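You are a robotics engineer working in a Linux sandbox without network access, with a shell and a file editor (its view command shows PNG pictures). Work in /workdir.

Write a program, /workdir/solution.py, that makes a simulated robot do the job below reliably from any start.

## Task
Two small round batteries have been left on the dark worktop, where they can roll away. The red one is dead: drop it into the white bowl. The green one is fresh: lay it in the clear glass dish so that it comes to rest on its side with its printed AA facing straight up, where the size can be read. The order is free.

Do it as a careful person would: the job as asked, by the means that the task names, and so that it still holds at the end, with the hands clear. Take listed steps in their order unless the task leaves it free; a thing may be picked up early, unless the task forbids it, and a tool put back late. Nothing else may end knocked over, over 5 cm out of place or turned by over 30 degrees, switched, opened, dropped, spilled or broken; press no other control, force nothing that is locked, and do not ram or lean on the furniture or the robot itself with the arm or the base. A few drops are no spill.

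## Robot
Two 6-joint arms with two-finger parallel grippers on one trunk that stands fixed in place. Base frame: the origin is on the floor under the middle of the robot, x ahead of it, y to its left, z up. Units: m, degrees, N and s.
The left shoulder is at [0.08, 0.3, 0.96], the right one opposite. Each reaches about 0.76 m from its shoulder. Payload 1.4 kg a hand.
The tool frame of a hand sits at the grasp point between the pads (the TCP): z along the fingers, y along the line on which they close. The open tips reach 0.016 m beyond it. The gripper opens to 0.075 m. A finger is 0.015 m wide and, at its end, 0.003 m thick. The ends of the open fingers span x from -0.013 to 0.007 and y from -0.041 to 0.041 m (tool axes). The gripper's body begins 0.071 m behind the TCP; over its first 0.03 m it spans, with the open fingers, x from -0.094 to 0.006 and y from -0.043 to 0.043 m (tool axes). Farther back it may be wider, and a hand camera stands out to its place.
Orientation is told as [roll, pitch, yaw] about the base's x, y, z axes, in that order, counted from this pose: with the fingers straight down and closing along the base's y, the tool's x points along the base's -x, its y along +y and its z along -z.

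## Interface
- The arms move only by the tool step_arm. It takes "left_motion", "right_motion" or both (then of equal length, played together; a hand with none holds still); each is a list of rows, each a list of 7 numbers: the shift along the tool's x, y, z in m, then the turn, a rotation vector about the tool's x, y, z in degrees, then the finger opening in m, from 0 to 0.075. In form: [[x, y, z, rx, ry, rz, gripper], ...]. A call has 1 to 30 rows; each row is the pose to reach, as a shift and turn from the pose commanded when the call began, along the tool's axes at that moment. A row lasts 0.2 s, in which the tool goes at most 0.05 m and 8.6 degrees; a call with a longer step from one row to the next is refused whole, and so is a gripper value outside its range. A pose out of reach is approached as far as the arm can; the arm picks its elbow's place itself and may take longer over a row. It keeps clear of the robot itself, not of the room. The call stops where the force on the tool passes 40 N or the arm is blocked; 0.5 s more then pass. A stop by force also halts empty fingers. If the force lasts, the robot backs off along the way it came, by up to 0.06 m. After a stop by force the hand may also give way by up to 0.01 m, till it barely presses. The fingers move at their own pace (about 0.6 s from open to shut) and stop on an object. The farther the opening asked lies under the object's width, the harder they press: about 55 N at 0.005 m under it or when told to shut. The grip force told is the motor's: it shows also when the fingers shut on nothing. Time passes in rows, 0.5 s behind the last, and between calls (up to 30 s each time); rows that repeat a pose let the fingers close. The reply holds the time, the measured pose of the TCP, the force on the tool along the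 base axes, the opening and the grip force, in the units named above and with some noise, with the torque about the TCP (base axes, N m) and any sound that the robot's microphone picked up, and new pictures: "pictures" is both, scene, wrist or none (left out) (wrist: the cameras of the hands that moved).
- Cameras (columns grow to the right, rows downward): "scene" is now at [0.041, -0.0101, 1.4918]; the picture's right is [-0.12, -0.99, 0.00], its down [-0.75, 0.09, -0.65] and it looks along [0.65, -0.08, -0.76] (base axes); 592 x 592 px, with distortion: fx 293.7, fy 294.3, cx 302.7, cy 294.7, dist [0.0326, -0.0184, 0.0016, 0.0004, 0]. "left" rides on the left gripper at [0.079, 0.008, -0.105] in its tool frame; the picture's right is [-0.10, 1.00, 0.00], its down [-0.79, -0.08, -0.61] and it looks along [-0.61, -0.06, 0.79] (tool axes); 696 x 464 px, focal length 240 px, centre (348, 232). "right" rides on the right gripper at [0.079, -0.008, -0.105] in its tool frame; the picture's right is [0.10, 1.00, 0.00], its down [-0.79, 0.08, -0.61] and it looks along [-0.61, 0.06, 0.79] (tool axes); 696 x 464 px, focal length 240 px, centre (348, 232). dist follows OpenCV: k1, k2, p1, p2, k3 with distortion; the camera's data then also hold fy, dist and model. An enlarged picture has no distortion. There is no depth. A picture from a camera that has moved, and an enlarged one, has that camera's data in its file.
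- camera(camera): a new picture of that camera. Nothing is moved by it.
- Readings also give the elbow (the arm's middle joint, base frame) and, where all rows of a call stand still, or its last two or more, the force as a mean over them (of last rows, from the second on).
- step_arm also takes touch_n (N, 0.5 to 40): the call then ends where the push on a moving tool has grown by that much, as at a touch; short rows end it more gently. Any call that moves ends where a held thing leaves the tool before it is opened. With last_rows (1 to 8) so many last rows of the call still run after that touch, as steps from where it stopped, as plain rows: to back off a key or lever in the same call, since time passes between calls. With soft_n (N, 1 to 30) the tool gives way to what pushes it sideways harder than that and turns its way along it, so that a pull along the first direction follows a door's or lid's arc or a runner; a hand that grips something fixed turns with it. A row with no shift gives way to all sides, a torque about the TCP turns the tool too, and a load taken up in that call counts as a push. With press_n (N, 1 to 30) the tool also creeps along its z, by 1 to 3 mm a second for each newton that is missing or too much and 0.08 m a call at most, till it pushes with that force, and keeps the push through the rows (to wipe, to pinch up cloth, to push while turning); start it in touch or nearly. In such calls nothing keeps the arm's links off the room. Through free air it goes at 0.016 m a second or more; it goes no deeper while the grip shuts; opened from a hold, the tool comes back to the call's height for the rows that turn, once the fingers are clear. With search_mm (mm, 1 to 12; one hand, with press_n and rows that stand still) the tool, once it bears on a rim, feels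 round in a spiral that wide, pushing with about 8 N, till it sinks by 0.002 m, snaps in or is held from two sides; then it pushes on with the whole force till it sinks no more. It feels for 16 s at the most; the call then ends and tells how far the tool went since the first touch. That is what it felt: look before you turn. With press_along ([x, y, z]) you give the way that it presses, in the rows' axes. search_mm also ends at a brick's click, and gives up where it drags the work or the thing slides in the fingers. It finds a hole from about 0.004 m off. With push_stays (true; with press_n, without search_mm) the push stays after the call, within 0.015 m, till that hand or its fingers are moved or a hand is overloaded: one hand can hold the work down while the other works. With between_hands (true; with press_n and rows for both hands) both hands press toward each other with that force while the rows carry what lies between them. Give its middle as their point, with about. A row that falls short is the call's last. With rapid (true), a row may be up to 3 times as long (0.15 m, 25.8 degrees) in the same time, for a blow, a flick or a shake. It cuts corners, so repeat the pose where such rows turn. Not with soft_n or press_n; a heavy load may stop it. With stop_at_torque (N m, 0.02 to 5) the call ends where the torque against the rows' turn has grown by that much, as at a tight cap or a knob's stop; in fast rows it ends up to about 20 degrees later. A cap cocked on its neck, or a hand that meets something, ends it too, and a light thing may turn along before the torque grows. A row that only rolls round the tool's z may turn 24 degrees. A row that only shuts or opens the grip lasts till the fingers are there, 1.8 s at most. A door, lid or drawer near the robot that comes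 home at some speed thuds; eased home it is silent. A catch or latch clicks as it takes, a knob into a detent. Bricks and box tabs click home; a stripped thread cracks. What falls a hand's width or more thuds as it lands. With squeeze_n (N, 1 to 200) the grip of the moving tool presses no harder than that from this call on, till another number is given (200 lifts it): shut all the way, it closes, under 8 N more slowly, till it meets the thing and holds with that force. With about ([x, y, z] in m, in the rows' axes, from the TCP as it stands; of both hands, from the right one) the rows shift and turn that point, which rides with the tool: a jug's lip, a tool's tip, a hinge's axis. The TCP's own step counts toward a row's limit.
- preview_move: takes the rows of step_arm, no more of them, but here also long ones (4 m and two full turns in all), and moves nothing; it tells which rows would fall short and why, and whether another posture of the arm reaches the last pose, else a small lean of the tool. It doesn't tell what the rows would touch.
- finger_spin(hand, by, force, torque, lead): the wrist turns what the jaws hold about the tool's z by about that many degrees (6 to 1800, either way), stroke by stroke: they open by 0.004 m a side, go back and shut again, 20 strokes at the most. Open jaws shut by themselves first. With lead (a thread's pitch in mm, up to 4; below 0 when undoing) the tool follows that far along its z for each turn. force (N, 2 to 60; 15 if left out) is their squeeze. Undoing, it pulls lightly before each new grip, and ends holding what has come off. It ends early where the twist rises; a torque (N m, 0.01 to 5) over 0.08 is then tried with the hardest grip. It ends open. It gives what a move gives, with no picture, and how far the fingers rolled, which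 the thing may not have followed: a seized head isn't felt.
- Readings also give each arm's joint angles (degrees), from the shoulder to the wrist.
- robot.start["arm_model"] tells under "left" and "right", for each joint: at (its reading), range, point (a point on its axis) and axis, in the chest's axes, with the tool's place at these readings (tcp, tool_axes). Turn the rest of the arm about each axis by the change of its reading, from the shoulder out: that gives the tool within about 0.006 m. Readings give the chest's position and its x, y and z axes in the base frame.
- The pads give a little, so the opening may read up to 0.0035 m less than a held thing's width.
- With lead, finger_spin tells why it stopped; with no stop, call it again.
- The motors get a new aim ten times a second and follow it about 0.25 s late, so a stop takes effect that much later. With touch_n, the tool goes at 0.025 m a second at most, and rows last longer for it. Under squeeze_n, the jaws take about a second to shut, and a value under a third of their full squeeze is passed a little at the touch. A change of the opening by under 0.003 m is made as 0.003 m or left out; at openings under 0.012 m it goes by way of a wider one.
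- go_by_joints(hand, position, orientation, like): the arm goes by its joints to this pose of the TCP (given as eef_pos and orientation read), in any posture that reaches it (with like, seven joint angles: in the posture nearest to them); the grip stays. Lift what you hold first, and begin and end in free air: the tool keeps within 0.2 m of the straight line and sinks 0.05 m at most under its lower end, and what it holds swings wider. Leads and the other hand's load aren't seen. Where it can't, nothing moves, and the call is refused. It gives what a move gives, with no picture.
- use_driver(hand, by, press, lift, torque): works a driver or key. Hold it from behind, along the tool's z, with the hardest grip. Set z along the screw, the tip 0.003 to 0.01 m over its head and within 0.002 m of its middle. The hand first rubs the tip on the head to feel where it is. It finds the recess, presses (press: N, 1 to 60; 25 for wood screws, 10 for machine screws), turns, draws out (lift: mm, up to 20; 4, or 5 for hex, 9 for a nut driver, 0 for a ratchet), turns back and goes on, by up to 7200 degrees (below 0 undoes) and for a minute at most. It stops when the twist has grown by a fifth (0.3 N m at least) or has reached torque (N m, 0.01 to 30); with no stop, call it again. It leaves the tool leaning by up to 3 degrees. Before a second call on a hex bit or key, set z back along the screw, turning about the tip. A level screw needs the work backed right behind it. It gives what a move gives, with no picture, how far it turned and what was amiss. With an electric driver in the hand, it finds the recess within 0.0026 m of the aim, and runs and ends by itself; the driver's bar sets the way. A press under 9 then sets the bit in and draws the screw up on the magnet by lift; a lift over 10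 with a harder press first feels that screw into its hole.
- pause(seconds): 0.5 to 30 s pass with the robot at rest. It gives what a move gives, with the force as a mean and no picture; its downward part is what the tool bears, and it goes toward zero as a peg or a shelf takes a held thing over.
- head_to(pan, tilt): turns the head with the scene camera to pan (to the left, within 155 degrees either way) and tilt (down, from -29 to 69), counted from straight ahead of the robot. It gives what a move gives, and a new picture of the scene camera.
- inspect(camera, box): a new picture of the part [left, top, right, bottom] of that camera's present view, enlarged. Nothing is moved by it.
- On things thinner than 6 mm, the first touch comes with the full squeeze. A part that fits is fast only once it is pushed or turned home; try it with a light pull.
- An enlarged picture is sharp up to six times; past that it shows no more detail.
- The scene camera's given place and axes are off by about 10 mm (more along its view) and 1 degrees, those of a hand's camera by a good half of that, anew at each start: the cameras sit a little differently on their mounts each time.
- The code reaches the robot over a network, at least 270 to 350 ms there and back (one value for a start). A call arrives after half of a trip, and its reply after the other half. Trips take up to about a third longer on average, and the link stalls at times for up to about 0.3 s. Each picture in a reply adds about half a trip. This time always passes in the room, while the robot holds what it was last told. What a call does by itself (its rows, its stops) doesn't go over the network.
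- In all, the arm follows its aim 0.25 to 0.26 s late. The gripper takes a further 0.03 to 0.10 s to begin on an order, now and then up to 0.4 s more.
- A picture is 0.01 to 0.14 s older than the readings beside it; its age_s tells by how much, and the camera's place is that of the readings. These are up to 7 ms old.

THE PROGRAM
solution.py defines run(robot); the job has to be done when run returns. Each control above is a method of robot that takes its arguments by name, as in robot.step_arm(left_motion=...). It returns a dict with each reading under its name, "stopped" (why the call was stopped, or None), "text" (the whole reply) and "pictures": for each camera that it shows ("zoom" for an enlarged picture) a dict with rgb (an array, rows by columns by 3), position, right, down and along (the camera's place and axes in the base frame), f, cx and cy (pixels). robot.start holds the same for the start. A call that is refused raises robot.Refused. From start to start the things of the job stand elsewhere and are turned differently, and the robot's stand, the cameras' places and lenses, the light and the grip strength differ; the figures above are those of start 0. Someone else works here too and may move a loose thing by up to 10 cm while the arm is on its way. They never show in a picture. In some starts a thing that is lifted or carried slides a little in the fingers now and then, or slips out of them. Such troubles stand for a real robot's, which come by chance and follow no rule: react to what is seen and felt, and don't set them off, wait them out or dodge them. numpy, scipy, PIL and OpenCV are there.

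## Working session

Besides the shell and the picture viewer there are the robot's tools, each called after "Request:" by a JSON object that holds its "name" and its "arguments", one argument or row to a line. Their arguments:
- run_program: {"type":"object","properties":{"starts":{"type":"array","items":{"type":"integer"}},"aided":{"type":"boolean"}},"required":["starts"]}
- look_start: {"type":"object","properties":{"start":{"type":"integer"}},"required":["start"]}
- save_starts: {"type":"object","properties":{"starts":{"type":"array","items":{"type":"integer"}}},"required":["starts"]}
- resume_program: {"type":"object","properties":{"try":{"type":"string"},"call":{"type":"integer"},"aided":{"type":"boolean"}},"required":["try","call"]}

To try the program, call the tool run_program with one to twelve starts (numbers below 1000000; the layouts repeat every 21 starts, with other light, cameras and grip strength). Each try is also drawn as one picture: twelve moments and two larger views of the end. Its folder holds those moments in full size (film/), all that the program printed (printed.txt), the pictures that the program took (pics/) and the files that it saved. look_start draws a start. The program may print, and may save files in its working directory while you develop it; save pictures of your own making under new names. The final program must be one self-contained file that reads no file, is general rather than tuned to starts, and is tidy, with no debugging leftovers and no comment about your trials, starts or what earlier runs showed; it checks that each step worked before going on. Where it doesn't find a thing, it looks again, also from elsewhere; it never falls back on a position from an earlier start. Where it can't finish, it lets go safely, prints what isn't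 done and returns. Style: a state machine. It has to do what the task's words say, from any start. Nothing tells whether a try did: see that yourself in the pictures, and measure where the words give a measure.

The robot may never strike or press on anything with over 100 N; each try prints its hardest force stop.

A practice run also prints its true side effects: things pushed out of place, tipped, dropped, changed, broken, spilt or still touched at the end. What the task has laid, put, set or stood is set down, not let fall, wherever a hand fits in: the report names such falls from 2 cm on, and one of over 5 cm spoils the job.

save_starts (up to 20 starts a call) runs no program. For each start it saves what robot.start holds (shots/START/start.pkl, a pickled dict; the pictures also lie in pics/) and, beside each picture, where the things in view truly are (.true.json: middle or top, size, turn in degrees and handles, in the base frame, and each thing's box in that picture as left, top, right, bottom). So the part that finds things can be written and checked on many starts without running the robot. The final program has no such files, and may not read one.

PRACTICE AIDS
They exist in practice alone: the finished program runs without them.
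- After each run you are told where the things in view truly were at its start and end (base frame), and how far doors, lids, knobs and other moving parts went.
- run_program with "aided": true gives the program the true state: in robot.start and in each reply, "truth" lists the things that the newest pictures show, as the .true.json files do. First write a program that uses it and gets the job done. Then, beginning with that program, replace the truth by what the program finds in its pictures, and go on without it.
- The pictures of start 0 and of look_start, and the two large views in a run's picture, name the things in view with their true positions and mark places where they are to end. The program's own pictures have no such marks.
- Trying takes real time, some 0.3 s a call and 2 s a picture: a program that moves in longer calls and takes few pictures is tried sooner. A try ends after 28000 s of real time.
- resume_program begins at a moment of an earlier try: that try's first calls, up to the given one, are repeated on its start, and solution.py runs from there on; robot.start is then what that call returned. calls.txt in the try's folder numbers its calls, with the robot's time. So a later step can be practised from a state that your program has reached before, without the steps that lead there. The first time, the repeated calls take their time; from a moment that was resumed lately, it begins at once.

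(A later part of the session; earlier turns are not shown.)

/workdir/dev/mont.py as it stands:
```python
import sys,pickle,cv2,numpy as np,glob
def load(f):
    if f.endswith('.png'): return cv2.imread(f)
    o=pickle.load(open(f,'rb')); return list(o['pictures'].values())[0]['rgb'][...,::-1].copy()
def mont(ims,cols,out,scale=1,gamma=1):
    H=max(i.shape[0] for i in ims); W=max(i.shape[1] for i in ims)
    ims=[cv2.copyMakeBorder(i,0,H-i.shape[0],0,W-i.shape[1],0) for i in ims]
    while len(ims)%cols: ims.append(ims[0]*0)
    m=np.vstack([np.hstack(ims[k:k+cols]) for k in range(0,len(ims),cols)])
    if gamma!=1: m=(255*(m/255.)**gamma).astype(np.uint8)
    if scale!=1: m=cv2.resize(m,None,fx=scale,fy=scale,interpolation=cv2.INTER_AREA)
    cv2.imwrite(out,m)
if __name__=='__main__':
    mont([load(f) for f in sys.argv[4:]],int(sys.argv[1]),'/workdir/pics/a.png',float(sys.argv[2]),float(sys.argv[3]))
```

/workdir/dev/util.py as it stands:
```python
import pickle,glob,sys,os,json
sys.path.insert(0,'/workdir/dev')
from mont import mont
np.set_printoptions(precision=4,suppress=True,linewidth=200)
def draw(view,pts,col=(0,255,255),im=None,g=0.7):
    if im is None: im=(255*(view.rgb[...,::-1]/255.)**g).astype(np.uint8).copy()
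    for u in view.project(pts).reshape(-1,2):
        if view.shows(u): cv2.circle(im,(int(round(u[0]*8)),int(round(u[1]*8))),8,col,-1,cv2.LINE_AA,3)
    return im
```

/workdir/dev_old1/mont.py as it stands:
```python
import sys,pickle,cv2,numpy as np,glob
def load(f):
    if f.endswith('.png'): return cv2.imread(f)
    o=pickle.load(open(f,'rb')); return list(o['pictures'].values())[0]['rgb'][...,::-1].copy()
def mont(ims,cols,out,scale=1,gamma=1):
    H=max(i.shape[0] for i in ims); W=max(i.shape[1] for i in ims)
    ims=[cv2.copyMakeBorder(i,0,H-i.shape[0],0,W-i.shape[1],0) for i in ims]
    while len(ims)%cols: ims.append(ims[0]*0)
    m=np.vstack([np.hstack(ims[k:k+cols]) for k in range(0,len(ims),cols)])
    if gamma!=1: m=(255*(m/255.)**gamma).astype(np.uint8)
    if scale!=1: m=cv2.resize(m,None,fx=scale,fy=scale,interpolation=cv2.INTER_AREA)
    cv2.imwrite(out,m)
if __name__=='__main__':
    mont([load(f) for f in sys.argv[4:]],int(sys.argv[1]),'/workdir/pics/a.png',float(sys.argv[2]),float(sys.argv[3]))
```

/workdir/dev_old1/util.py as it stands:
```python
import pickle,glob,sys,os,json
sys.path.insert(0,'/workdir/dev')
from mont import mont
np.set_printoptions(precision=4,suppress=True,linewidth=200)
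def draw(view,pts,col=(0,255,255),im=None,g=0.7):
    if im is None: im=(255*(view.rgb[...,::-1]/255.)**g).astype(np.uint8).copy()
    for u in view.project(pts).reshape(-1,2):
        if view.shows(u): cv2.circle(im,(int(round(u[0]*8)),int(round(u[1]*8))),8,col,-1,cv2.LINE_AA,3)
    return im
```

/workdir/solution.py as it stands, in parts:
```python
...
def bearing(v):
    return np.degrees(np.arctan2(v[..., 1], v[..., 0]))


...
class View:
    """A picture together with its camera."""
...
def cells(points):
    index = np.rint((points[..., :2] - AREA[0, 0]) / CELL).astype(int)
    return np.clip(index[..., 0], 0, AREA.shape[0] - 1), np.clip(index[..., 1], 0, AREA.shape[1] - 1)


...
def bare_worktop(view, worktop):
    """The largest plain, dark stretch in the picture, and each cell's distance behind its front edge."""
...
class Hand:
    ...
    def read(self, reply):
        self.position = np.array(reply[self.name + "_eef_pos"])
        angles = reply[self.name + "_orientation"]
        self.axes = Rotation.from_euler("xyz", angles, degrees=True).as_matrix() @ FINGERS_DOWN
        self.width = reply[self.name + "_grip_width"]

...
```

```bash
                if self.chosen:
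                    if self.hand and self.hand is not self.chosen.hand:
                        self.park(self.hand)
                    self.hand = self.chosen.hand
                    return State.APPROACH
        return State.FINISH

    def approach(self):
        """Hovers over the battery and makes sure that it and the vessels are where the plan has them."""
        hand, expected = self.hand, self.scene.batteries[self.colour]
        hand.opening = self.chosen.opening
        if not hand.follow(self.planner.path(hand, expected.centre, self.grasp_axes(expected), 0.085)):
            return self.fail()
        if self.vessel_moved():
            return State.WITHDRAW
        battery = self.sight(hand, self.colour, expected)
        if not battery:
            return self.fail()
        self.scene.batteries[self.colour] = battery
        gap = np.linalg.norm((battery.centre - expected.centre)[:2])
        if gap > 0.008 and expected is self.surveyed[self.colour] and self.cross_checks < 4:
            self.cross_check = self.colour, battery
            self.cross_checks += 1
            return State.WITHDRAW
        self.scene.worktop += battery.centre[2] - self.scene.level(battery.centre)
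        rolled = self.colour == "green" and abs(wrap(battery.roll() - expected.roll())) > 12
        return State.PLAN if gap > 0.012 or battery.axis @ expected.axis < 0.98 or rolled else State.GRASP

    def grasp(self):
        """Goes down in stages, guided by the hand's camera, shuts the fingers and checks what they hold."""
        hand, battery = self.hand, self.scene.batteries[self.colour]
        for stage, lift in enumerate((0.035, 0.012, 0.0005, 0.0005, 0.0005)):
            target, axes = battery.centre + lift * UP, self.grasp_axes(battery)
            if stage > 2 and np.linalg.norm(target - hand.point) < 0.0015:
                break
            if not hand.settle(target, axes, 0.001 + lift / 6, 3) or hand.point[2] > target[2] + 0.006:
                return self.fail()
            seen = self.sight(hand, self.colour, battery) if lift > 0.01 or self.chosen.opening == WIDE else None
            if seen and np.linalg.norm(seen.centre - battery.centre) > 0.012:
                return self.fail()
            battery = seen or battery
            if VERBOSE: print("  in tool", np.round(hand.axes.T @ (battery.centre - hand.point) * 1000, 1), seen is not None)  # DEV
        self.scene.batteries[self.colour] = battery
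        self.scene.worktop += battery.centre[2] - self.scene.level(battery.centre)
        self.slant = np.degrees(np.arcsin(hand.axes[2, 1]))
        hand.relax(hand.lag())
        hand.grip(0.0, squeeze_n=15)
        hand.grip(0.0)
        self.held = Battery(PINCH, hand.axes.T @ battery.axis, hand.axes.T @ battery.face)
        if not self.holding():
            hand.grip(self.chosen.opening)
            return self.fail()
        return State.CARRY

    def carry(self):
        """Goes in short legs; after each, checks the hold and the vessels and chooses the place anew."""
        hand = self.hand
        if not hand.rise(hand.point[2] + 0.02):
            return State.RELEASE if self.holding() else self.fail()
        for _ in range(12):
            if not self.holding():
                return State.WITHDRAW
            self.sight_held()
            self.place, cost = self.planner.best_place(hand, self.held, hand.point)
            if VERBOSE: print("  place", self.place.point, np.round(yaw_and_tilt(self.place.axes), 1), round(cost, 2), "roll", round(roll_of(self.place.axes @ self.held.axis, self.place.axes @ self.held.face), 1))  # DEV
            swing = wrap(yaw_and_tilt(self.place.axes)[0] - yaw_and_tilt(hand.axes)[0])
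            if np.linalg.norm((self.place.point - hand.point)[:2]) < 0.012 and abs(swing) < 10:
                break
            path = self.planner.path(hand, *self.place, 0.03, self.held.spine() - PINCH)
            hand.rise(path[0][0][2] - 0.015)
            hand.follow(path if len(path) < 13 else path[:8], stride=0.02)
            if self.vessel_moved():
                self.planner = Planner(self.scene, self.hands, self.colour)
        return State.RELEASE

    def release(self):
        """Lowers the battery till it lies on the floor (in the bowl, till just above it) and lets go."""
        hand, (point, axes) = self.hand, self.place
        if self.chosen.opening == WIDE:
            axes = turn(np.cross(axes[:, 1], UP), self.slant) @ axes
        dropping = self.scene.vessels["red"].holds(point)
        above = point + (0.0 if dropping else 0.009) * UP
        hand.settle(above + 0.012 * UP, axes, 0.004, 2)
        hand.settle(above, axes, 0.003, 2)
        if not self.holding():
            return State.WITHDRAW
        if hand.point[2] > above[2] + 0.01:
            return State.CARRY
        if not dropping:
            self.touch_down(axes)
        if VERBOSE: self.sight_held(); report(self)  # DEV
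        self.scene.batteries[self.colour] = Battery(hand.point, hand.axes @ self.held.axis, hand.axes @ self.held.face)
        hand.grip(hand.width + 0.014)
        if VERBOSE: self.sight(hand, self.colour, self.scene.batteries[self.colour]); report(self)  # DEV
        self.failed.clear()
        return State.WITHDRAW

    def withdraw(self):
        self.held = None
        self.park(self.hand)
        return State.SURVEY

    def finish(self):
        if self.hand:
            self.park(self.hand)
        if not self.done("red"):
            print("Not done: the red battery was not seen lying in the white bowl.")
        if not self.done("green"):
            print("Not done: the green battery was not seen lying in the glass dish with its AA up.")
        return State.END

    # ------------------------------------------------------------ checks

    def done(self, colour):
        battery = self.scene.batteries[colour]
        if not battery or not self.scene.vessels[colour].holds(battery.centre):
            return False
        return colour == "red" or (self.legible and abs(battery.roll()) < TOLERANCE)

    def fail(self):
        self.failed.append(self.chosen)
        return State.WITHDRAW

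    def holding(self):
        size = 2 * HALF_LENGTH if self.chosen.opening == WIDE else 2 * RADIUS
        return -0.006 < self.hand.width - size < 0.004

    def vessel_moved(self):
        view, moved = self.head.look(), False
        for vessel in self.scene.vessels.values():
            centre = vessel.find(view, self.scene.worktop, within=0.13)
            if centre is not None and np.linalg.norm(centre - vessel.centre) > 0.012:
                vessel.centre, moved = centre, True
        return moved

    # ------------------------------------------------------------ looking

    def calibrate(self, hand):
        """Holds the fingertips up before the wall, at another spot if they do not stand out from it."""
        side, sightings = SIDE[hand.name], []
        for yaw, tilt in CALIBRATION_POSES:
            hand.follow([hand.reach.lean_in(np.array([0.42, side * 0.25, WORKTOP + 0.245]), hand_axes(-side * yaw, tilt))])
            sightings.append(hand.sight_fingertips())
            if VERBOSE: print("  calibrate", hand.name, sightings[-1][0] * 1000, sightings[-1][1])  # DEV
            if sightings[-1][1] > 0.72:
                break
        hand.camera_error = max(sightings, key=lambda sighting: sighting[1])[0]

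    def find_battery(self, camera, view, colour):
        """Enlarges each patch of the colour on the worktop, and the battery's last place, till it shows."""
        scene, last = self.scene, self.scene.batteries[colour]
        places = [view.on_level(np.argwhere(blob).mean(0)[::-1], scene.worktop + RADIUS)
                  for blob in colour_blobs(view, colour, 1)]
        places = [place for place in places if abs(place[1]) < 0.55 and place[0] < 0.8 and scene.inland[cells(place)] > 0]
        for place in places[:4] + ([last.centre] if last else []):
            zoom = camera.look(place)
            battery = self.seen_in_bowl(zoom) if colour == "red" else None
            battery = battery or sight_battery(zoom, colour, Battery(place, last.axis if last else heading(0.0)),
                                               scene.level(place))
            if battery:
                return self.with_face(zoom, colour, battery, last)
        return None

    def seen_in_bowl(self, view):
        """The red battery, if red shows within the bowl's rim."""
        bowl, worktop = self.scene.vessels["red"], self.scene.worktop
        for blob in colour_blobs(view, "red", 3)[:3]:
            at_rim = view.on_level(np.argwhere(blob).mean(0)[::-1], worktop + bowl.height)
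            area = blob.sum() * (np.linalg.norm(at_rim - view.position) / view.f[0]) ** 2
            if area > 3e-5 and bowl.centre is not None and np.linalg.norm(at_rim[:2] - bowl.centre) < bowl.radius + 0.002:
                return Battery(np.r_[bowl.centre, self.scene.level(bowl.centre)], heading(0.0))
        return None

    def sight(self, hand, colour, expected):
        view = hand.look(expected.centre)
        battery = sight_battery(view, colour, expected)
        return battery and self.with_face(view, colour, battery, expected)

    def with_face(self, view, colour, battery, last):
        """Reads where the AA faces; if no print shows, what was last believed stands where it may be true."""
        battery.face = UP
        if colour == "green":
            battery.face, self.legible = read_label(view, battery)
            if not self.legible and last and last.axis @ battery.axis > 0.9 and last.face @ battery.face > 0.3:
                battery.face = last.face
            if VERBOSE: print("     roll", round(battery.roll(), 1), self.legible)  # DEV
        return battery

    def sight_held(self):
        """Measures how the green battery sits between the fingers."""
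        hand = self.hand
        if self.colour == "green" and self.chosen.opening == WIDE:
            expected = Battery(hand.point, hand.axes @ self.held.axis, hand.axes @ self.held.face)
            battery = self.sight(hand, "green", expected)
            if battery and np.linalg.norm(battery.centre - hand.point) < 0.012:
                self.held = Battery(hand.axes.T @ (battery.centre - hand.position),
                                    hand.axes.T @ battery.axis, hand.axes.T @ battery.face)
                if VERBOSE: print("  held", np.round((self.held.centre - PINCH) * 1000, 1), self.held.axis, np.round(np.degrees(np.arctan2(self.held.face[0], -self.held.face[2])), 1))  # DEV

    def align_head(self, view, earlier):
        """If a battery lay still while head and hand saw it in different places, the head's place is off."""
        (colour, by_hand), self.cross_check = self.cross_check, None
        before, now = earlier[colour], self.surveyed[colour]
        if not before or not now or np.linalg.norm(now.centre - before.centre) > 0.004:
            return False
        self.head.shift = self.head.shift + by_hand.centre - view.on_level(view.project(now.centre), by_hand.centre[2])
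        self.scene.worktop += by_hand.centre[2] - self.scene.level(now.centre)
        if VERBOSE: print("  head shift", self.head.shift, self.scene.worktop)  # DEV
        return True

    # ------------------------------------------------------------ moving

    def grasp_axes(self, battery):
        axes = hand_axes(bearing(battery.axis) + self.chosen.turn, self.chosen.tilt)
        if self.chosen.opening == WIDE:
            axes = turn_between(axes[:, 1], battery.axis * np.sign(battery.axis @ axes[:, 1])) @ axes
        return axes

    def touch_down(self, axes):
        """Steps down till the hand stalls twice running, then takes the strain off."""
        hand, stalls, lag = self.hand, 0, self.hand.lag()
        for _ in range(12):
            before = hand.point
            if not hand.step_to(before - 0.0025 * UP, axes):
                return
            sunk = before[2] - hand.point[2]
            stalls = stalls + 1 if sunk < 0.0007 else 0
            if sunk > 0.0018:
                lag = hand.lag()
            if stalls == 2:
                break
        hand.relax(lag)

    def park(self, hand):
        side = SIDE[hand.name]
        hand.rise(self.scene.worktop + 0.12)
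        hand.opening = WIDE
        hand.follow([hand.reach.lean_in(np.array([0.27, side * 0.46, WORKTOP + 0.195]), hand_axes(side * 40, 25))])


def run(robot):
    Job(robot).run()
EOF
cat > dev/debug.py <<'EOF'


# DEV harness
import sys, traceback, time
VERBOSE = True
np.set_printoptions(precision=3, suppress=True, linewidth=250)
class Spy:
    def __init__(s, r): s.r = r; s.start = r.start; s.Refused = r.Refused; s.truth = r.start.get('truth'); s.n = 0
    def __getattr__(s, n):
        def f(**k):
            o = getattr(s.r, n)(**k); s.n += 1
            if o.get('truth'): s.truth = o['truth']
            if n in ('camera', 'inspect', 'head_to'): print('     #', s.n, n, k.get('camera'))
            if 'sound' in o.get('text', '').lower() or 'heard' in o.get('text', '').lower(): print('     SOUND', [l for l in o['text'].splitlines() if 'sound' in l.lower() or 'heard' in l.lower()])
            return o
        return f
def report(job):
    for t in job.robot.truth or []:
        if t['name'] == 'aa battery': print('      truth', t['centre'], t['yaw'], 'tilt', t['tilt'], t['foot_top_z'])
_run = run
def run(robot):
    out = sys.stdout; sys.stdout = open('log.txt', 'w', buffering=1)
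    try:
        job = Job(Spy(robot)); job.run()
        g = job.scene.batteries['green']
        print('plans', job.plans, 'done', job.done('red'), job.done('green'), 'roll', g and round(float(g.roll()), 1), file=out)
    except Exception: traceback.print_exc(file=out)
    sys.stdout.close(); sys.stdout = out
EOF
cat > dev/build.sh <<'EOF'
#!/bin/bash
# usage: build.sh dev|final
cd /workdir
P="dev/p1_base.py dev/p2_battery.py dev/p3_label.py dev/p4_vessel.py dev/p5_arm.py dev/p6_plan.py dev/p7_job.py"
if [ "$1" = final ]; then cat $P | grep -v '# DEV$' > solution.py; else cat $P dev/debug.py > solution.py; fi
python3 -m py_compile solution.py && wc -l solution.py
EOF
chmod +x dev/build.sh; dev/build.sh dev
cat > /tmp/plan.py <<'EOF'
exec(open('/workdir/solution.py').read()); exec(open('/workdir/dev/util.py').read())
class R: pass
import time
VERBOSE=False
for s in range(21):
    st=pickle.load(open(f'/workdir/shots/{s}/start.pkl','rb')); r=R(); r.start=st
    T=json.load(open(glob.glob(f'/workdir/shots/{s}/pics/*scene*.true.json')[0])); T=T if isinstance(T,list) else T['things']
    hands=[Hand(r,n) for n in SIDE]; sc=Scene(); v=View(st['pictures']['scene'])
    bare,sc.inland=bare_worktop(v,0.905)
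    try:
        sc.vessels['red'].centre=np.array([t for t in T if t['name']=='white breakfast bowl'][0]['centre'][:2])
        sc.vessels['green'].centre=np.array([t for t in T if t['name']=='glass dish' and 'centre' in t][0]['centre'][:2])
    except IndexError: print(s,'missing'); continue
    for t in T:
        if t['name']=='aa battery':
            l,tp,rr,bt=t['box']; crop=v.rgb[tp:bt+1,l:rr+1]; c='green' if (crop[...,1]-crop[...,0]).max()>(crop[...,0]-crop[...,1]).max() else 'red'
            ax=heading(t['yaw']); sc.batteries[c]=Battery(np.array(t['centre']),ax,turn(ax,45)@UP)
    sc.clutter=(AREA[...,0]>0.70)
    out=[]
    for c in ('red','green'):
        b=sc.batteries[c]
        if b is None: out.append(c+' none'); continue
        t0=time.time(); pl=Planner(sc,hands,c); t1=time.time()-t0
        for it in range(5):
            g=pl.best_grasp(b,[])
            if g is None: out.append(c+' NO GRASP'); break
            ax=hand_axes(bearing(b.axis)+g.turn,g.tilt); held=Battery(PINCH,ax.T@b.axis,ax.T@b.face)
            p,cost=pl.best_place(g.hand,held,b.centre)
            c0=pl.stance_costs(g.hand,b.centre[None],np.array([bearing(b.axis)+g.turn]),np.array([g.tilt]),g.opening)[0]
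            out.append(f"{c[0]}:{g.hand.name[0]}{'E' if g.opening==WIDE else 'A'} {g.tilt:.0f}({c0:.1f})>{yaw_and_tilt(p.axes)[1]:.0f}{'*' if sc.vessels[c].holds(p.point) else np.round(p.point[:2],2)}({cost:.1f})")
            b=Battery(p.point,p.axes@held.axis,p.axes@held.face)
            if sc.vessels[c].holds(p.point) and (c=='red' or abs(b.roll())<7): break
        if c=='red': sc.batteries[c]=None
    print(s,len(pl.spots),f'{t1:.1f}s',' | '.join(out))
EOF
python3 /tmp/plan.py
```

```text
1187 solution.py
0 20 0.9s r:lE 15(0.0)>15*(0.4) | g:rE 45(0.3)>12*(1.2) | g:rE 25(0.0)>12*(0.0)
1 17 0.7s r:lA 42(0.2)>15*(0.5) | g:rE 45(0.3)>2*(0.4)
2 7 0.4s r:lE 15(0.0)>37*(0.5) | g:rE 20(0.1)>40*(1.9) | g:rE 10(0.0)>35*(0.2)
3 18 0.8s r:lA 30(2.2)>15*(0.4) | g:lE 8(0.0)>32[0.46 0.04](1.4) | g:rE 30(0.0)>10*(0.1)
4 13 0.6s r:lA 15(0.0)>35*(0.5) | g:rA 28(0.0)>28[ 0.54 -0.28](2.3) | g:rE 45(0.3)>2*(0.4)
5 33 1.6s r:lE 15(0.0)>15*(0.4) | g:lE 20(0.0)>32[0.5  0.08](1.7) | g:rE 45(0.3)>12*(0.1)
6 24 1.1s r:rA 42(0.3)>42[ 0.42 -0.08](2.1) | r:lE 25(0.0)>15*(0.5) | g:rE 18(0.0)>40[ 0.42 -0.08](1.4) | g:rE 2(0.0)>25*(0.1)
7 7 0.3s r:lA 22(0.4)>15*(0.4) | g:rE 45(0.3)>2*(0.5)
8 26 0.9s r:lA 18(0.0)>15*(0.4) | g:rE 35(0.1)>45[ 0.38 -0.04](2.2) | g:rE 0(0.1)>35*(0.3)
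9 8 0.3s r:lA 42(0.6)>15*(0.4) | g:rE 45(0.3)>2*(0.5)
10 30 1.2s r:lA 15(0.0)>15*(0.4) | g:rE 45(0.3)>2*(0.5)
11 36 1.5s r:lA 18(0.0)>15*(0.4) | g:lA 15(0.0)>15[0.42 0.04](1.8) | g:lE -10(0.3)>35*(0.3)
12 25 2.0s r:lE 22(0.0)>15*(0.4) | g:lE 10(0.1)>33[ 0.42 -0.08](1.4) | g:rE 2(0.1)>25*(0.1)
13 35 3.2s r:lA 32(0.0)>15*(0.5) | g:lE 30(0.0)>2[0.42 0.08](1.4) | g:rE 30(0.0)>12*(0.2)
14 8 0.2s red NO GRASP | g:rE 45(0.3)>25*(2.6) | g:rE 45(0.9)>20*(0.6)
15 8 0.2s r:lA 15(0.0)>18*(0.4) | g:rE 45(0.3)>32*(7.2) | g:rE 42(0.7)>33*(4.9) | g:rE 45(0.8)>32*(2.6) | g:rE 42(0.7)>32*(0.5)
16 26 1.3s r:lA 22(0.0)>18*(0.4) | g:lE 12(0.0)>32[0.46 0.08](1.5) | g:rE 35(0.1)>10*(0.1)
17 17 0.5s r:lE 28(0.0)>15*(0.4) | g:rE 35(0.2)>15[ 0.5  -0.08](1.3) | g:rE 38(0.1)>12*(0.1)
18 17 0.6s r:rA 35(0.1)>35[0.46 0.08](1.8) | r:lA 18(0.0)>20*(0.4) | g:rE 18(0.0)>40[ 0.5  -0.12](1.6) | g:rE 12(0.0)>35*(0.3)
19 18 0.5s r:lE 22(0.0)>15*(0.4) | g:lE 32(0.1)>10[0.46 0.08](1.3) | g:rE 32(0.1)>10*(0.1)
20 15 0.4s r:lA 28(0.0)>18*(0.5) | g:rA 30(0.8)>30[ 0.46 -0.04](2.0) | g:rE 45(0.3)>2*(0.4)
```

```bash
cd /workdir; cat > /tmp/lay.py <<'EOF'
exec(open('/workdir/solution.py').read()); exec(open('/workdir/dev/util.py').read())
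for s in range(21):
    st=pickle.load(open(f'/workdir/shots/{s}/start.pkl','rb'))
    T=json.load(open(glob.glob(f'/workdir/shots/{s}/pics/*scene*.true.json')[0])); T=T if isinstance(T,list) else T['things']
    v=View(st['pictures']['scene']); bare,inl=bare_worktop(v,0.905)
    o=f"{s} front {0.5-inl[cells(np.array([0.5,0]))]:.2f} "
    for t in T:
        if t['name']=='aa battery':
            l,tp,rr,bt=t['box']; crop=v.rgb[tp:bt+1,l:rr+1]; c='g' if (crop[...,1]-crop[...,0]).max()>(crop[...,0]-crop[...,1]).max() else 'r'
            P=np.array(t['centre']); o+=f" {c}{P[:2]} y{t['yaw']:.0f}"
            for sd in (1,-1):
                d=P-[0.06,0.3*sd,0]; o+=f" ({np.hypot(*d[:2]):.2f},{(t['yaw']-bearing(d)+90)%180-90:.0f})"
        if t['name'] in('white breakfast bowl','glass dish') and 'centre' in t: o+=f" {t['name'][-4:]}{t['centre'][:2]}"
    print(o)
EOF
python3 /tmp/lay.py
```

```text
0 front 0.38  g[ 0.597 -0.011] y-85 (0.62,-55) (0.61,67) r[0.443 0.003] y-140 (0.48,78) (0.49,2) bowl[0.485, 0.251] dish[0.539, -0.312]
1 front 0.36  g[ 0.506 -0.115] y-100 (0.61,-57) (0.48,57) r[ 0.572 -0.066] y132 (0.63,-12) (0.56,-73) dish[0.487, -0.312] bowl[0.446, 0.198]
2 front 0.47  g[0.412 0.035] y-164 (0.44,53) (0.49,-28) r[0.469 0.132] y50 (0.44,72) (0.59,3) dish[0.479, -0.196] bowl[0.629, 0.217]
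3 front 0.35  g[0.439 0.058] y58 (0.45,-89) (0.52,15) r[0.603 0.15 ] y-36 (0.56,-21) (0.71,-76) dish[0.486, -0.189] bowl[0.516, 0.284]
4 front 0.41  g[ 0.506 -0.014] y-177 (0.55,38) (0.53,-30) r[0.449 0.086] y-165 (0.44,44) (0.55,-30) dish[0.434, -0.17] bowl[0.598, 0.124]
5 front 0.31  g[0.52  0.069] y97 (0.51,-56) (0.59,58) r[0.427 0.06 ] y-165 (0.44,48) (0.51,-29) bowl[0.357, 0.184] dish[0.391, -0.175]
6 front 0.31  g[ 0.474 -0.017] y111 (0.52,-32) (0.50,77) r[0.576 0.039] y-120 (0.58,87) (0.62,27) bowl[0.468, 0.178] dish[0.425, -0.242]
7 front 0.47  g[0.443 0.059] y-74 (0.45,-42) (0.52,63) r[0.553 0.098] y-38 (0.53,-16) (0.63,-77) bowl[0.467, 0.279] dish[0.449, -0.135]
8 front 0.30  g[0.545 0.012] y155 (0.56,6) (0.58,-58) r[ 0.471 -0.004] y130 (0.51,-14) (0.51,-86) bowl[0.391, 0.125] dish[0.431, -0.216]
9 front 0.41  g[0.463 0.005] y-35 (0.50,1) (0.51,-72) r[ 0.586 -0.009] y119 (0.61,-31) (0.60,-90) dish[0.483, -0.25] bowl[0.483, 0.195]
10 front 0.31  g[0.508 0.073] y-75 (0.50,-48) (0.58,65) r[0.363 0.184] y178 (0.32,19) (0.57,-60) bowl[0.484, 0.265] dish[0.4, -0.182]
11 front 0.30  g[0.521 0.112] y157 (0.50,-1) (0.62,-65) r[0.545 0.17 ] y-49 (0.50,-34) (0.68,87) bowl[0.372, 0.228] dish[0.383, -0.165]
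12 front 0.32  g[0.469 0.098] y15 (0.46,41) (0.57,-29) r[ 0.476 -0.018] y-145 (0.52,72) (0.50,1) bowl[0.47, 0.221] dish[0.488, -0.306]
13 front 0.31  g[0.561 0.032] y-107 (0.57,-79) (0.60,39) r[ 0.514 -0.022] y-20 (0.56,15) (0.53,-51) bowl[0.435, 0.271] dish[0.381, -0.219]
14 front 0.46  g[ 0.517 -0.068] y-45 (0.59,-6) (0.51,-72) r[ 0.588 -0.081] y18 (0.65,54) (0.57,-5) dish[0.602, -0.292] bowl[0.572, 0.135]
15 front 0.45  g[ 0.563 -0.008] y-83 (0.59,-52) (0.58,67) r[0.501 0.075] y142 (0.50,-11) (0.58,-78) bowl[0.539, 0.29] dish[0.635, -0.268]
16 front 0.34  g[0.472 0.042] y75 (0.49,-73) (0.54,35) r[0.539 0.082] y-51 (0.53,-27) (0.61,-90) dish[0.435, -0.188] bowl[0.545, 0.287]
17 front 0.37  g[0.439 0.028] y15 (0.47,51) (0.50,-26) r[ 0.484 -0.034] y-164 (0.54,54) (0.50,-16) bowl[0.503, 0.21] dish[0.545, -0.272]
18 front 0.37  g[ 0.48  -0.027] y83 (0.53,-59) (0.50,50) r[0.519 0.071] y-131 (0.51,76) (0.59,10) dish[0.549, -0.277] bowl[0.539, 0.203]
19 front 0.36  g[0.429 0.061] y172 (0.44,25) (0.52,-52) r[0.567 0.18 ] y101 (0.52,-66) (0.70,58) bowl[0.48, 0.318] dish[0.467, -0.208]
20 front 0.35  g[ 0.583 -0.062] y-151 (0.64,64) (0.57,5) r[ 0.515 -0.019] y-45 (0.56,-10) (0.53,-77) dish[0.439, -0.204] bowl[0.537, 0.242]
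```

Request:
{"name": "run_program", "arguments": {
  "starts": [22],
  "aided": true
}}

```text
start 22: the program ran to its end; ended at 582 s after 276 calls; force stops 0; side effects: none; picture: runs/010_start22/film.png
truly, at the start (base frame, m): aa battery middle [0.506, -0.115, 0.912], turned -100.0 degrees; glass dish top [0.487, -0.312, 0.91], turned -150.0 degrees; aa battery middle [0.572, -0.066, 0.912], turned 132.0 degrees; bowl top [0.446, 0.198, 0.912], turned 147.0 degrees; glass dish middle [0.487, -0.312, 0.928], turned -150.0 degrees; oven temperature dial middle [0.369, 0.53, 0.805], turned to -0.0 degrees (shut 0.0, open 260.0); white breakfast bowl middle [0.446, 0.198, 0.936], turned 147.0 degrees; mild coffee pod middle [0.667, -0.212, 0.922], turned 176.0 degrees; cutlery drawer middle [0.618, -0.115, 0.792], slid to 0.0 (shut 0.0, open 0.44); pen middle [0.578, -0.549, 0.909], turned -165.0 degrees; coffee tally sheet middle [0.56, -0.575, 0.905], its own corners [[0.421, -0.475, 0.905], [0.429, -0.685, 0.905], [0.699, -0.675, 0.905], [0.691, -0.465, 0.906]], 100% lying open; mild coffee pod middle [0.666, -0.157, 0.922], turned 178.0 degrees; drip grid middle [0.723, -0.375, 0.925], turned -90.0 degrees; long coffee pod middle [0.724, -0.212, 0.922], turned 178.0 degrees; long coffee pod middle [0.725, -0.158, 0.922], turned -177.0 degrees
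truly, at the end (base frame, m): aa battery middle [0.477, -0.316, 0.917], turned -93.0 degrees; glass dish top [0.487, -0.312, 0.91], turned -150.0 degrees; aa battery middle [0.435, 0.178, 0.919], turned 152.0 degrees; bowl top [0.446, 0.198, 0.912], turned 147.0 degrees; oven temperature dial middle [0.369, 0.53, 0.805], turned to -0.0 degrees (shut 0.0, open 260.0); glass dish middle [0.487, -0.312, 0.928], turned -150.0 degrees; white breakfast bowl middle [0.446, 0.198, 0.936], turned 147.0 degrees; coffee tally sheet middle [0.56, -0.575, 0.905], its own corners [[0.421, -0.475, 0.905], [0.429, -0.685, 0.905], [0.699, -0.675, 0.905], [0.691, -0.465, 0.906]], 100% lying open; pen middle [0.578, -0.549, 0.909], turned -165.0 degrees; red onion middle [0.497, -0.767, 0.963], turned -50.0 degrees; red onion middle [0.464, -0.812, 0.947], turned 155.0 degrees
truly, parts that move: oven temperature dial turns from 0 (shut) to 260 (open) degrees: -0 at the start, -0 to -0 on the way, -0 at the end; cutlery drawer slides from 0 (shut) to 440 (open) mm: 0 at the start, 0 to 0 on the way, 0 at the end; pod chamber lid turns from 0 (shut) to 85 (open) degrees: -0 at the start, -0 to -0 on the way, -0 at the end; small cup key slides from 0 (shut) to 3 (open) mm: -0 at the start, -0 to -0 on the way, -0 at the end; pan drawer slides from 0 (shut) to 440 (open) mm: 0 at the start, 0 to 0 on the way, 0 at the end
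plans 13 done True True roll 1.7
```

```bash
cd /workdir; grep -v '^    [lr] \|^     #\|truth' runs/010_start22/log.txt | cut -c1-150 | head -210
```

```text
== PREPARE None
  calibrate left [ 6.2  2.9 -1.9] 0.7029447498107837
  calibrate left [ 6.8  2.9 -3.3] 0.7514771006380987
  calibrate right [-9.5 -6.  12.6] 0.8273950122711375
== SURVEY None
     vessel white bowl [0.458 0.202] 0.88 old None
     vessel glass dish [ 0.482 -0.32 ] 0.58 old None
     fit red [571.8 -70.6 915.5] 130.2 0.004 0.82 False
     fit green [ 501.9 -119.   917.4] -101.1 -0.0 0.88 False
label 4 0.02466231896835361
     roll 43.9 True
== PLAN None
  grasp ('left', 180, np.float64(45.0), 0.036) 0.72 9
== APPROACH red
     vessel white bowl [0.46  0.198] 0.29 old 0.23
     vessel glass dish [ 0.482 -0.318] 0.56 old 0.56
     fit red [576.7 -63.4 923. ] 127.4 -0.004 0.84 False
== WITHDRAW red
== SURVEY red
     vessel white bowl [0.458 0.202] 0.88 old 0.88
     vessel glass dish [ 0.48  -0.318] 0.58 old 0.57
     fit red [571.4 -70.5 916. ] 130.4 0.003 0.79 False
     fit green [ 501.9 -119.   917.4] -101.4 0.0 0.88 False
label 5 0.024321947078475698
     roll 45.0 True
  head shift [0.012 0.006 0.   ] 0.9158800266526221
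== SURVEY red
     vessel white bowl [0.462 0.204] 0.93 old 0.83
     vessel glass dish [ 0.484 -0.306] 0.59 old 0.2
     fit red [577.2 -63.5 922.1] 131.3 0.006 0.84 False
     fit green [ 512.9 -112.5  918.3] -101.0 -0.001 0.91 False
label 4 0.024692090267602954
     roll 43.9 True
== PLAN red
  grasp ('left', 180, np.float64(45.0), 0.036) 0.72 9
== APPROACH red
     vessel white bowl [0.462 0.202] 0.36 old 0.34
     vessel glass dish [ 0.484 -0.306] 0.59 old 0.59
     fit red [577.7 -61.6 922.5] 127.4 0.003 0.89 False
== GRASP red
     fit red [576.  -61.6 920.8] 127.1 -0.015 0.88 False
  in tool [28.4  0.2 28.2] True
     fit red [ 525.6 -107.6  954.9] -50.1 0.078 0.12 False
     fit red [572.5 -64.5 920.2] 126.8 -0.026 0.89 False
  in tool [ 8.5 -3.6  8.6] True
  in tool [1.1 1.7 3.8] False
  in tool [ 0.1  1.3 -0.9] False
  in tool [-0.2 -0.7 -0.1] False
== CARRY red
  place [0.462 0.204 0.97 ] [-15.  15.] 0.46 roll -0.1
     vessel white bowl [0.462 0.208] 0.85 old 0.82
     vessel glass dish [ 0.486 -0.308] 0.6 old 0.53
  place [0.462 0.204 0.97 ] [-15.  15.] 0.41 roll -0.1
     vessel white bowl [0.462 0.206] 0.7 old 0.69
     vessel glass dish [ 0.486 -0.308] 0.61 old 0.53
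  place [0.462 0.204 0.97 ] [-15.  15.] 0.32 roll -0.1
== RELEASE red
     fit red [433.9 184.1 918.9] 143.9 -0.011 0.48 False
     fit red [492.4 196.9 957.4] 171.2 -0.009 0.04 True
== WITHDRAW red
== SURVEY red
     vessel white bowl [0.464 0.204] 0.91 old 0.9
     vessel glass dish [ 0.486 -0.308] 0.6 old 0.52
     fit green [ 513.1 -112.6  918.1] -101.1 -0.001 0.91 False
label 4 0.024469595911911782
     roll 43.9 True
== PLAN red
  grasp ('right', 90, np.float64(45.0), 0.068) 0.77 19
== APPROACH green
     vessel white bowl [0.464 0.204] 0.91 old 0.91
     vessel glass dish [ 0.486 -0.308] 0.25 old 0.25
     fit green [ 504.3 -122.4  906.6] -96.2 0.037 0.77 False
label -1 0.04278625698378697
     roll 44.1 True
== WITHDRAW green
== SURVEY green
     vessel white bowl [0.464 0.204] 0.91 old 0.91
     vessel glass dish [ 0.486 -0.308] 0.61 old 0.61
     fit green [ 513.5 -112.7  917.7] -101.5 -0.001 0.89 False
label 4 0.024301897159898663
     roll 44.0 True
  head shift [-0.006 -0.001  0.   ] 0.8995407144312308
== SURVEY green
     vessel white bowl [0.456 0.202] 0.82 old 0.63
     vessel glass dish [ 0.478 -0.324] 0.54 old 0.14
     fit green [ 496.  -120.2  916.9] -101.2 -0.001 0.91 False
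label 4 0.02445689660758729
     roll 44.0 True
== PLAN green
  grasp ('right', 90, np.float64(45.0), 0.068) 0.73 20
== APPROACH green
     vessel white bowl [0.456 0.202] 0.83 old 0.83
     vessel glass dish [ 0.394 -0.264] 0.2 old 0.1
     fit green [ 505.  -120.5  905.4] -96.5 0.043 0.77 False
label -9 0.04475949369273204
     roll 43.1 True
== WITHDRAW green
== SURVEY green
     vessel white bowl [0.456 0.202] 0.82 old 0.82
     vessel glass dish [ 0.48  -0.322] 0.58 old 0.57
     fit green [ 496.4 -120.4  916.3] -101.2 -0.0 0.88 False
label 5 0.02432943224795851
     roll 45.0 True
  head shift [-0.007  0.001  0.   ] 0.8982954033417274
== SURVEY green
     vessel white bowl [0.456 0.204] 0.81 old 0.76
     vessel glass dish [ 0.48  -0.322] 0.56 old 0.56
     fit green [ 495.6 -118.1  916.9] -101.4 0.001 0.89 False
label 5 0.02483409164027321
     roll 45.0 True
== PLAN green
  grasp ('right', 90, np.float64(45.0), 0.068) 0.73 21
== APPROACH green
     vessel white bowl [0.456 0.204] 0.81 old 0.81
     vessel glass dish [ 0.406 -0.254] 0.22 old 0.08
     fit green [ 504.6 -120.2  905.4] -96.6 0.045 0.77 False
label -9 0.04468540138934108
     roll 43.2 True
== WITHDRAW green
== SURVEY green
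     vessel white bowl [0.456 0.204] 0.82 old 0.82
     vessel glass dish [ 0.48  -0.322] 0.54 old 0.54
     fit green [ 495.9 -118.1  916.5] -101.5 0.0 0.88 False
label 4 0.024316725408962757
     roll 44.0 True
  head shift [-0.007  0.001  0.   ] 0.8982955068665595
== SURVEY green
     vessel white bowl [0.456 0.204] 0.82 old 0.82
     vessel glass dish [ 0.48  -0.322] 0.55 old 0.55
     fit green [ 495.3 -117.8  916.9] -101.3 -0.0 0.89 False
label 4 0.02440549123487409
     roll 44.0 True
== PLAN green
  grasp ('right', 90, np.float64(45.0), 0.068) 0.73 21
== APPROACH green
     vessel white bowl [0.456 0.204] 0.81 old 0.81
     vessel glass dish [ 0.394 -0.252] 0.23 old 0.07
     fit green [ 504.8 -120.2  905.4] -96.7 0.046 0.79 False
label -9 0.044506858469738106
     roll 43.3 True
== GRASP green
     fit green [ 508.3 -120.6  906. ] -97.3 0.048 0.75 False
label -23 0.045478378827311004
     roll 41.9 True
  in tool [21.9  1.8 27.4] True
     fit green [ 509.  -119.8  905.9] -96.6 0.044 0.93 False
label -32 0.04701162897406564
     roll 41.1 True
  in tool [8.6 1.8 8.2] True
     fit green [ 509.6 -119.   906.2] -96.3 0.044 0.89 False
label -37 0.046889992212894596
     roll 40.9 True
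  in tool [-0.   0.4  0.7] True
== CARRY green
     fit green [ 506.4 -120.8  926.3] -95.5 0.054 0.91 False
label -37 0.047074135796380014
     roll 40.1 True
  held [ 0.1 -0.   0.3] [-0.011 -1.     0.011] -3.7
  place [ 0.46  -0.322  0.91 ] [0.  2.5] 0.28 roll -1.2
     vessel white bowl [0.456 0.204] 0.82 old 0.82
     vessel glass dish [ 0.476 -0.324] 0.34 old 0.27
     fit green [ 477.8 -238.6  971.8] -93.0 0.002 0.84 False
label -40 0.045213480770910745
     roll 13.0 True
  held [ 0.4 -0.1  0.4] [-0.    -1.    -0.002] -6.8
  place [ 0.48  -0.322  0.91 ] [ 0. 10.] 0.24 roll 3.2
     vessel white bowl [0.456 0.204] 0.83 old 0.83
     vessel glass dish [ 0.482 -0.32 ] 0.36 old 0.34
     fit green [ 479.8 -321.3  933.1] -89.9 -0.004 0.86 False
label -39 0.04497857009034945
     roll 4.7 True
  held [ 0.3 -0.   0.4] [-0.005 -1.     0.009] -5.8
  place [ 0.46  -0.322  0.91 ] [0.  2.5] 0.38 roll -3.3
     vessel white bowl [0.456 0.204] 0.83 old 0.83
     vessel glass dish [ 0.478 -0.322] 0.37 old 0.36
     fit green [ 459.4 -321.2  930. ] -90.0 -0.006 0.84 False
label -39 0.04422767085709634
     roll -3.0 True
  held [ 0.3 -0.1  0.4] [-0.002 -1.     0.005] -5.8
  place [ 0.46  -0.322  0.91 ] [0.  2.5] 0.36 roll -3.3
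== RELEASE green
     fit green [ 456.7 -321.2  917.1] -89.5 0.022 0.84 False
label -40 0.044245153800643394
     roll -4.1 True
  held [ 0.3 -0.   0.4] [-0.008 -1.     0.019] -6.9
     fit green [ 451.6 -320.4  915.9] -89.9 -0.016 0.8 False
label 7 0.040129519160414656
     roll 40.7 True
== WITHDRAW green
== SURVEY green
     vessel white bowl [0.456 0.204] 0.83 old 0.83
     vessel glass dish [ 0.482 -0.322] 0.57 old 0.54
     fit green [ 443.5 -325.6  910.7] -95.7 -0.0 0.39 False
     fit green [ 444.2 -342.1  907.7] -96.8 0.0 0.41 True
     fit green [ 444.6 -322.3  909.8] -95.6 -0.0 0.3 False
     fit green [ 462.7 -326.   909.8] -87.9 -0.0 0.0 True
== SEARCH green
     fit green [ 414.6 -315.8  900.8] -101.8 -0.001 0.48 False
     fit green [ 406.7 -329.3  906. ] -5.3 0.0 0.0 True
     fit green [ 415.  -324.2  897.3] -100.3 -0.011 0.57 False
label 11 0.0028190817138523884
     roll 44.1 True
== PLAN green
  grasp ('right', 0, np.float64(10.0), 0.036) 13.96 21
== APPROACH green
     vessel white bowl [0.456 0.204] 0.83 old 0.83
     vessel glass dish [ 0.482 -0.318] 0.45 old 0.37
     fit green [ 443.9 -308.7  917.2] -89.8 -0.066 0.95 False
label 28 0.029543592109771144
     roll 39.3 True
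```

```bash
cd /workdir; awk '/== GRASP green/{c++} c>=1' runs/010_start22/log.txt | grep -v 'vessel\|label\|^     #' | awk '!(/truth/ && /0.43[0-9], 0.1/)' | cut -c1-210 | head -75
```

```text
== GRASP green
      truth [0.506, -0.115, 0.912] -100.0 tilt 0 [0.905, 0.919]
    r 231.8 7 [ 504.2 -120.4  939.9] q [ 29.27  19.95  95.79  25.86 116.15  25.8 ] lag [-0.2   0.88 -0.16  0.   -0.23 -0.44] play [-1.  1.  1. -1. -1. -1.] [0.3, 0.8, 2.2] 0.0681
     fit green [ 508.3 -120.6  906. ] -97.3 0.048 0.75 False
     roll 41.9 True
  in tool [21.9  1.8 27.4] True
    r 235.7 4 [ 509.2 -121.2  918. ] q [ 29.07  22.47  97.27  22.4  116.69  26.03] lag [-0.16  0.81  0.08 -0.1   0.36  0.23] play [-1.  1.  1. -1.  1.  1.] [0.4, 1.0, 2.0] 0.0681
     fit green [ 509.  -119.8  905.9] -96.6 0.044 0.93 False
     roll 41.1 True
  in tool [8.6 1.8 8.2] True
    r 239.3 3 [ 509.  -119.   906.2] q [ 29.02  23.25  98.79  20.05 115.76  25.52] lag [-0.22  0.48  0.72 -0.84 -0.34 -0.42] play [-1.  1.  1. -1. -1. -1.] [0.3, 0.5, 3.0] 0.0681
     fit green [ 509.6 -119.   906.2] -96.3 0.044 0.89 False
     roll 40.9 True
  in tool [-0.   0.4  0.7] True
    r 242.7 2 [ 509.  -118.7  906.3] q [ 29.08  23.16  99.    19.75 115.85  25.57] lag [-0.13 -0.02  0.11  0.02 -0.03 -0.16] play [ 0.  0. -0.  0.  0. -0.] [1.4, 1.7, 1.3] 0.0681
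    r 245.6 4 [ 509.2 -118.6  906. ] q [ 29.03  23.16  99.08  19.59 115.7   25.57] lag [-0.08 -0.03  0.03  0.17  0.12 -0.16] play [ 0.  0. -0.  0.  0. -0.] [-1.0, -1.2, -1.2] 0.0494
    r 247.3 4 [ 509.2 -118.6  906. ] q [ 29.03  23.16  99.08  19.59 115.7   25.57] lag [-0.08 -0.03  0.03  0.17  0.12 -0.16] play [ 0.  0. -0.  0.  0. -0.] [-1.1, -0.7, 0.8] 0.0494
== CARRY green
      truth [0.506, -0.115, 0.912] -99.0 tilt 0 [0.905, 0.92]
    r 249.0 4 [ 506.  -120.6  925.8] q [ 29.    22.06  95.34  25.73 115.69  25.54] lag [-0.05 -0.66 -0.86  0.39  0.14 -0.13] play [ 0. -1. -1.  1.  0. -0.] [-0.5, -0.5, -2.2] 0.0494
     fit green [ 506.4 -120.8  926.3] -95.5 0.054 0.91 False
     roll 40.1 True
  held [ 0.1 -0.   0.3] [-0.011 -1.     0.011] -3.7
  place [ 0.46  -0.322  0.91 ] [0.  2.5] 0.28 roll -1.2
    r 254.3 11 [ 477.4 -238.4  972. ] q [ 8.83 24.49 73.65 62.43 93.89 11.15] lag [ 0.02  0.54 -0.57  0.11 -0.02 -0.29] play [-1.  1. -1.  1. -1. -1.] [-3.5, 0.2, -1.3] 0.0494
     fit green [ 477.8 -238.6  971.8] -93.0 0.002 0.84 False
     roll 13.0 True
  held [ 0.4 -0.1  0.4] [-0.    -1.    -0.002] -6.8
  place [ 0.48  -0.322  0.91 ] [ 0. 10.] 0.24 roll 3.2
    r 260.1 9 [ 479.5 -321.3  933.4] q [-2.76 33.88 67.48 68.14 89.74 -2.51] lag [-0.15  0.72 -0.16 -0.05 -0.24 -0.35] play [-1.  1.  1. -1. -1. -1.] [-0.2, 0.6, 0.4] 0.0494
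     fit green [ 479.8 -321.3  933.1] -89.9 -0.004 0.86 False
     roll 4.7 True
  held [ 0.3 -0.   0.4] [-0.005 -1.     0.009] -5.8
  place [ 0.46  -0.322  0.91 ] [0.  2.5] 0.38 roll -3.3
    r 264.6 2 [ 478.1 -321.3  939.3] q [-2.77 33.85 66.2  69.66 89.76 -2.42] lag [-0.14  0.9  -1.38  0.79 -0.26 -0.44] play [-1.  1. -1.  1. -1. -1.] [-5.7, 0.7, -1.4] 0.0494
    r 266.3 4 [ 459.3 -320.8  930. ] q [-2.79 37.74 62.54 76.93 89.78 -2.58] lag [-0.09  0.58 -0.71  0.43  0.1  -0.29] play [-0.8  1.  -1.   1.  -0.1 -1. ] [-1.3, -0.6, -0.7] 0.0494
     fit green [ 459.4 -321.2  930. ] -90.0 -0.006 0.84 False
     roll -3.0 True
  held [ 0.3 -0.1  0.4] [-0.002 -1.     0.005] -5.8
  place [ 0.46  -0.322  0.91 ] [0.  2.5] 0.36 roll -3.3
== RELEASE green
      truth [0.461, -0.32, 0.932] -94.0 tilt 42 [0.921, 0.942]
    r 271.0 2 [ 459.5 -321.9  931.9] q [-1.89 38.23 61.39 77.9  92.32 -1.98] lag [ 0.28  0.47 -0.32  0.05  0.7   0.42] play [ 1.  1. -1.  1.  1.  1.] [-6.0, -0.6, -2.3] 0.0494
    r 272.3 2 [ 462.9 -321.5  920.6] q [-1.58 37.99 64.27 74.44 92.9  -1.87] lag [ 0.05 -0.64  0.7  -0.64  0.33  0.37] play [ 1. -1.  1. -1.  1.  1.] [3.5, -0.7, 1.3] 0.0494
    r 273.8 3 [ 455.9 -321.6  917.3] q [-1.81 38.04 65.16 75.12 92.45 -1.91] lag [-0.25  0.59  0.02  0.2  -0.39 -0.25] play [-1.  1.  1.  1. -1. -1.] [0.4, 0.5, 1.2] 0.0494
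    r 275.1 2 [ 456.9 -322.2  917.2] q [-1.81 36.95 66.79 73.47 92.61 -1.91] lag [-0.22 -0.61  0.62 -1.28  0.33 -0.22] play [-0.8 -1.   1.  -1.   1.  -0.9] [2.6, 0.0, 1.9] 0.0494
    r 276.6 3 [ 457.1 -321.8  916.5] q [-1.93 36.9  67.01 73.21 92.2  -2.02] lag [-0.13  0.89  0.59 -1.26 -0.14 -0.16] play [-1.  1.  1. -1. -1. -1.] [2.2, 0.4, 5.4] 0.0494
    r 277.9 2 [ 457.3 -320.4  916.4] q [-1.68 36.95 66.95 73.22 92.43 -1.58] lag [ 0.05  1.19  0.68 -1.37  0.77  0.12] play [ 1.  1.  1. -1.  1.  1.] [-0.5, -0.1, 4.7] 0.0494
    r 279.2 2 [ 457.6 -320.3  916.3] q [-1.6  37.02 66.88 73.23 92.51 -1.8 ] lag [ 0.04  1.48  0.8  -1.47  0.79 -0.41] play [ 1.  1.  1. -1.  1. -1.] [-2.4, -0.5, 5.8] 0.0494
    r 280.6 3 [ 456.5 -321.1  917.4] q [-1.84 36.85 66.9  73.47 92.21 -1.93] lag [-0.17  0.16 -0.4   0.5  -0.48  0.19] play [-1.  -1.  -1.   1.  -1.   0.5] [-2.7, 1.0, -1.0] 0.0494
     fit green [ 456.7 -321.2  917.1] -89.5 0.022 0.84 False
     roll -4.1 True
  held [ 0.3 -0.   0.4] [-0.008 -1.     0.019] -6.9
      truth [0.458, -0.32, 0.919] -93.0 tilt 42 [0.907, 0.93]
    r 284.7 4 [ 455.1 -320.8  917.6] q [-1.85 36.85 66.9  73.78 92.13 -1.84] lag [-0.16  0.16 -0.4   0.19 -0.4   0.09] play [-1.  -1.  -1.   1.  -1.   0.5] [-4.5, 0.1, -1.2] 0.0634
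     fit green [ 451.6 -320.4  915.9] -89.9 -0.016 0.8 False
     roll 40.7 True
      truth [0.453, -0.319, 0.917] -94.0 tilt 3 [0.91, 0.925]
== WITHDRAW green
      truth [0.453, -0.319, 0.917] -94.0 tilt 3 [0.91, 0.925]
    r 290.1 12 [ 456.9 -320.  1025. ] q [-1.79 30.47 51.56 85.61 92.04 -1.65] lag [-0.21 -0.85  0.58 -0.37 -0.3  -0.1 ] play [-1.  -1.  -0.3 -0.3 -1.   0.5] [10.1, -0.2, 4.6] 0.0634
    r 293.0 10 [ 272.5 -462.5 1099.8] q [-36.73  -8.05  81.84  80.97  91.84   3.05] lag [-0.2  -0.41  0.19  0.49 -0.54 -0.27] play [-1. -1.  1.  1. -1. -1.] [1.8, -0.9, 1.9] 0.0684
== SURVEY green
      truth [0.453, -0.319, 0.917] -94.0 tilt 3 [0.91, 0.925]
     fit green [ 443.5 -325.6  910.7] -95.7 -0.0 0.39 False
     fit green [ 444.2 -342.1  907.7] -96.8 0.0 0.41 True
     fit green [ 444.6 -322.3  909.8] -95.6 -0.0 0.3 False
     fit green [ 462.7 -326.   909.8] -87.9 -0.0 0.0 True
== SEARCH green
      truth [0.453, -0.319, 0.917] -94.0 tilt 3 [0.91, 0.925]
    l 301.2 10 [ 458.8  301.4 1061.1] q [-0.15 24.65 52.3  82.94 90.22  0.33] lag [ 0.15  0.96 -1.04  0.68 -0.22 -0.33] play [ 1.  1. -1.  1. -1. -1.] [2.5, -0.6, 1.4] 0.0676
    l 304.3 8 [ 458.2   99.7 1062.4] q [26.6  34.64 37.05 84.   89.78  0.19] lag [-0.03  0.44  0.06 -0.19  0.22 -0.19] play [ 1.   1.  -1.   1.  -0.9 -1. ] [-10.0, 5.7, -8.4] 0.0676
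     fit green [ 414.6 -315.8  900.8] -101.8 -0.001 0.48 False
     fit green [ 406.7 -329.3  906. ] -5.3 0.0 0.0 True
     fit green [ 415.  -324.2  897.3] -100.3 -0.011 0.57 False
```

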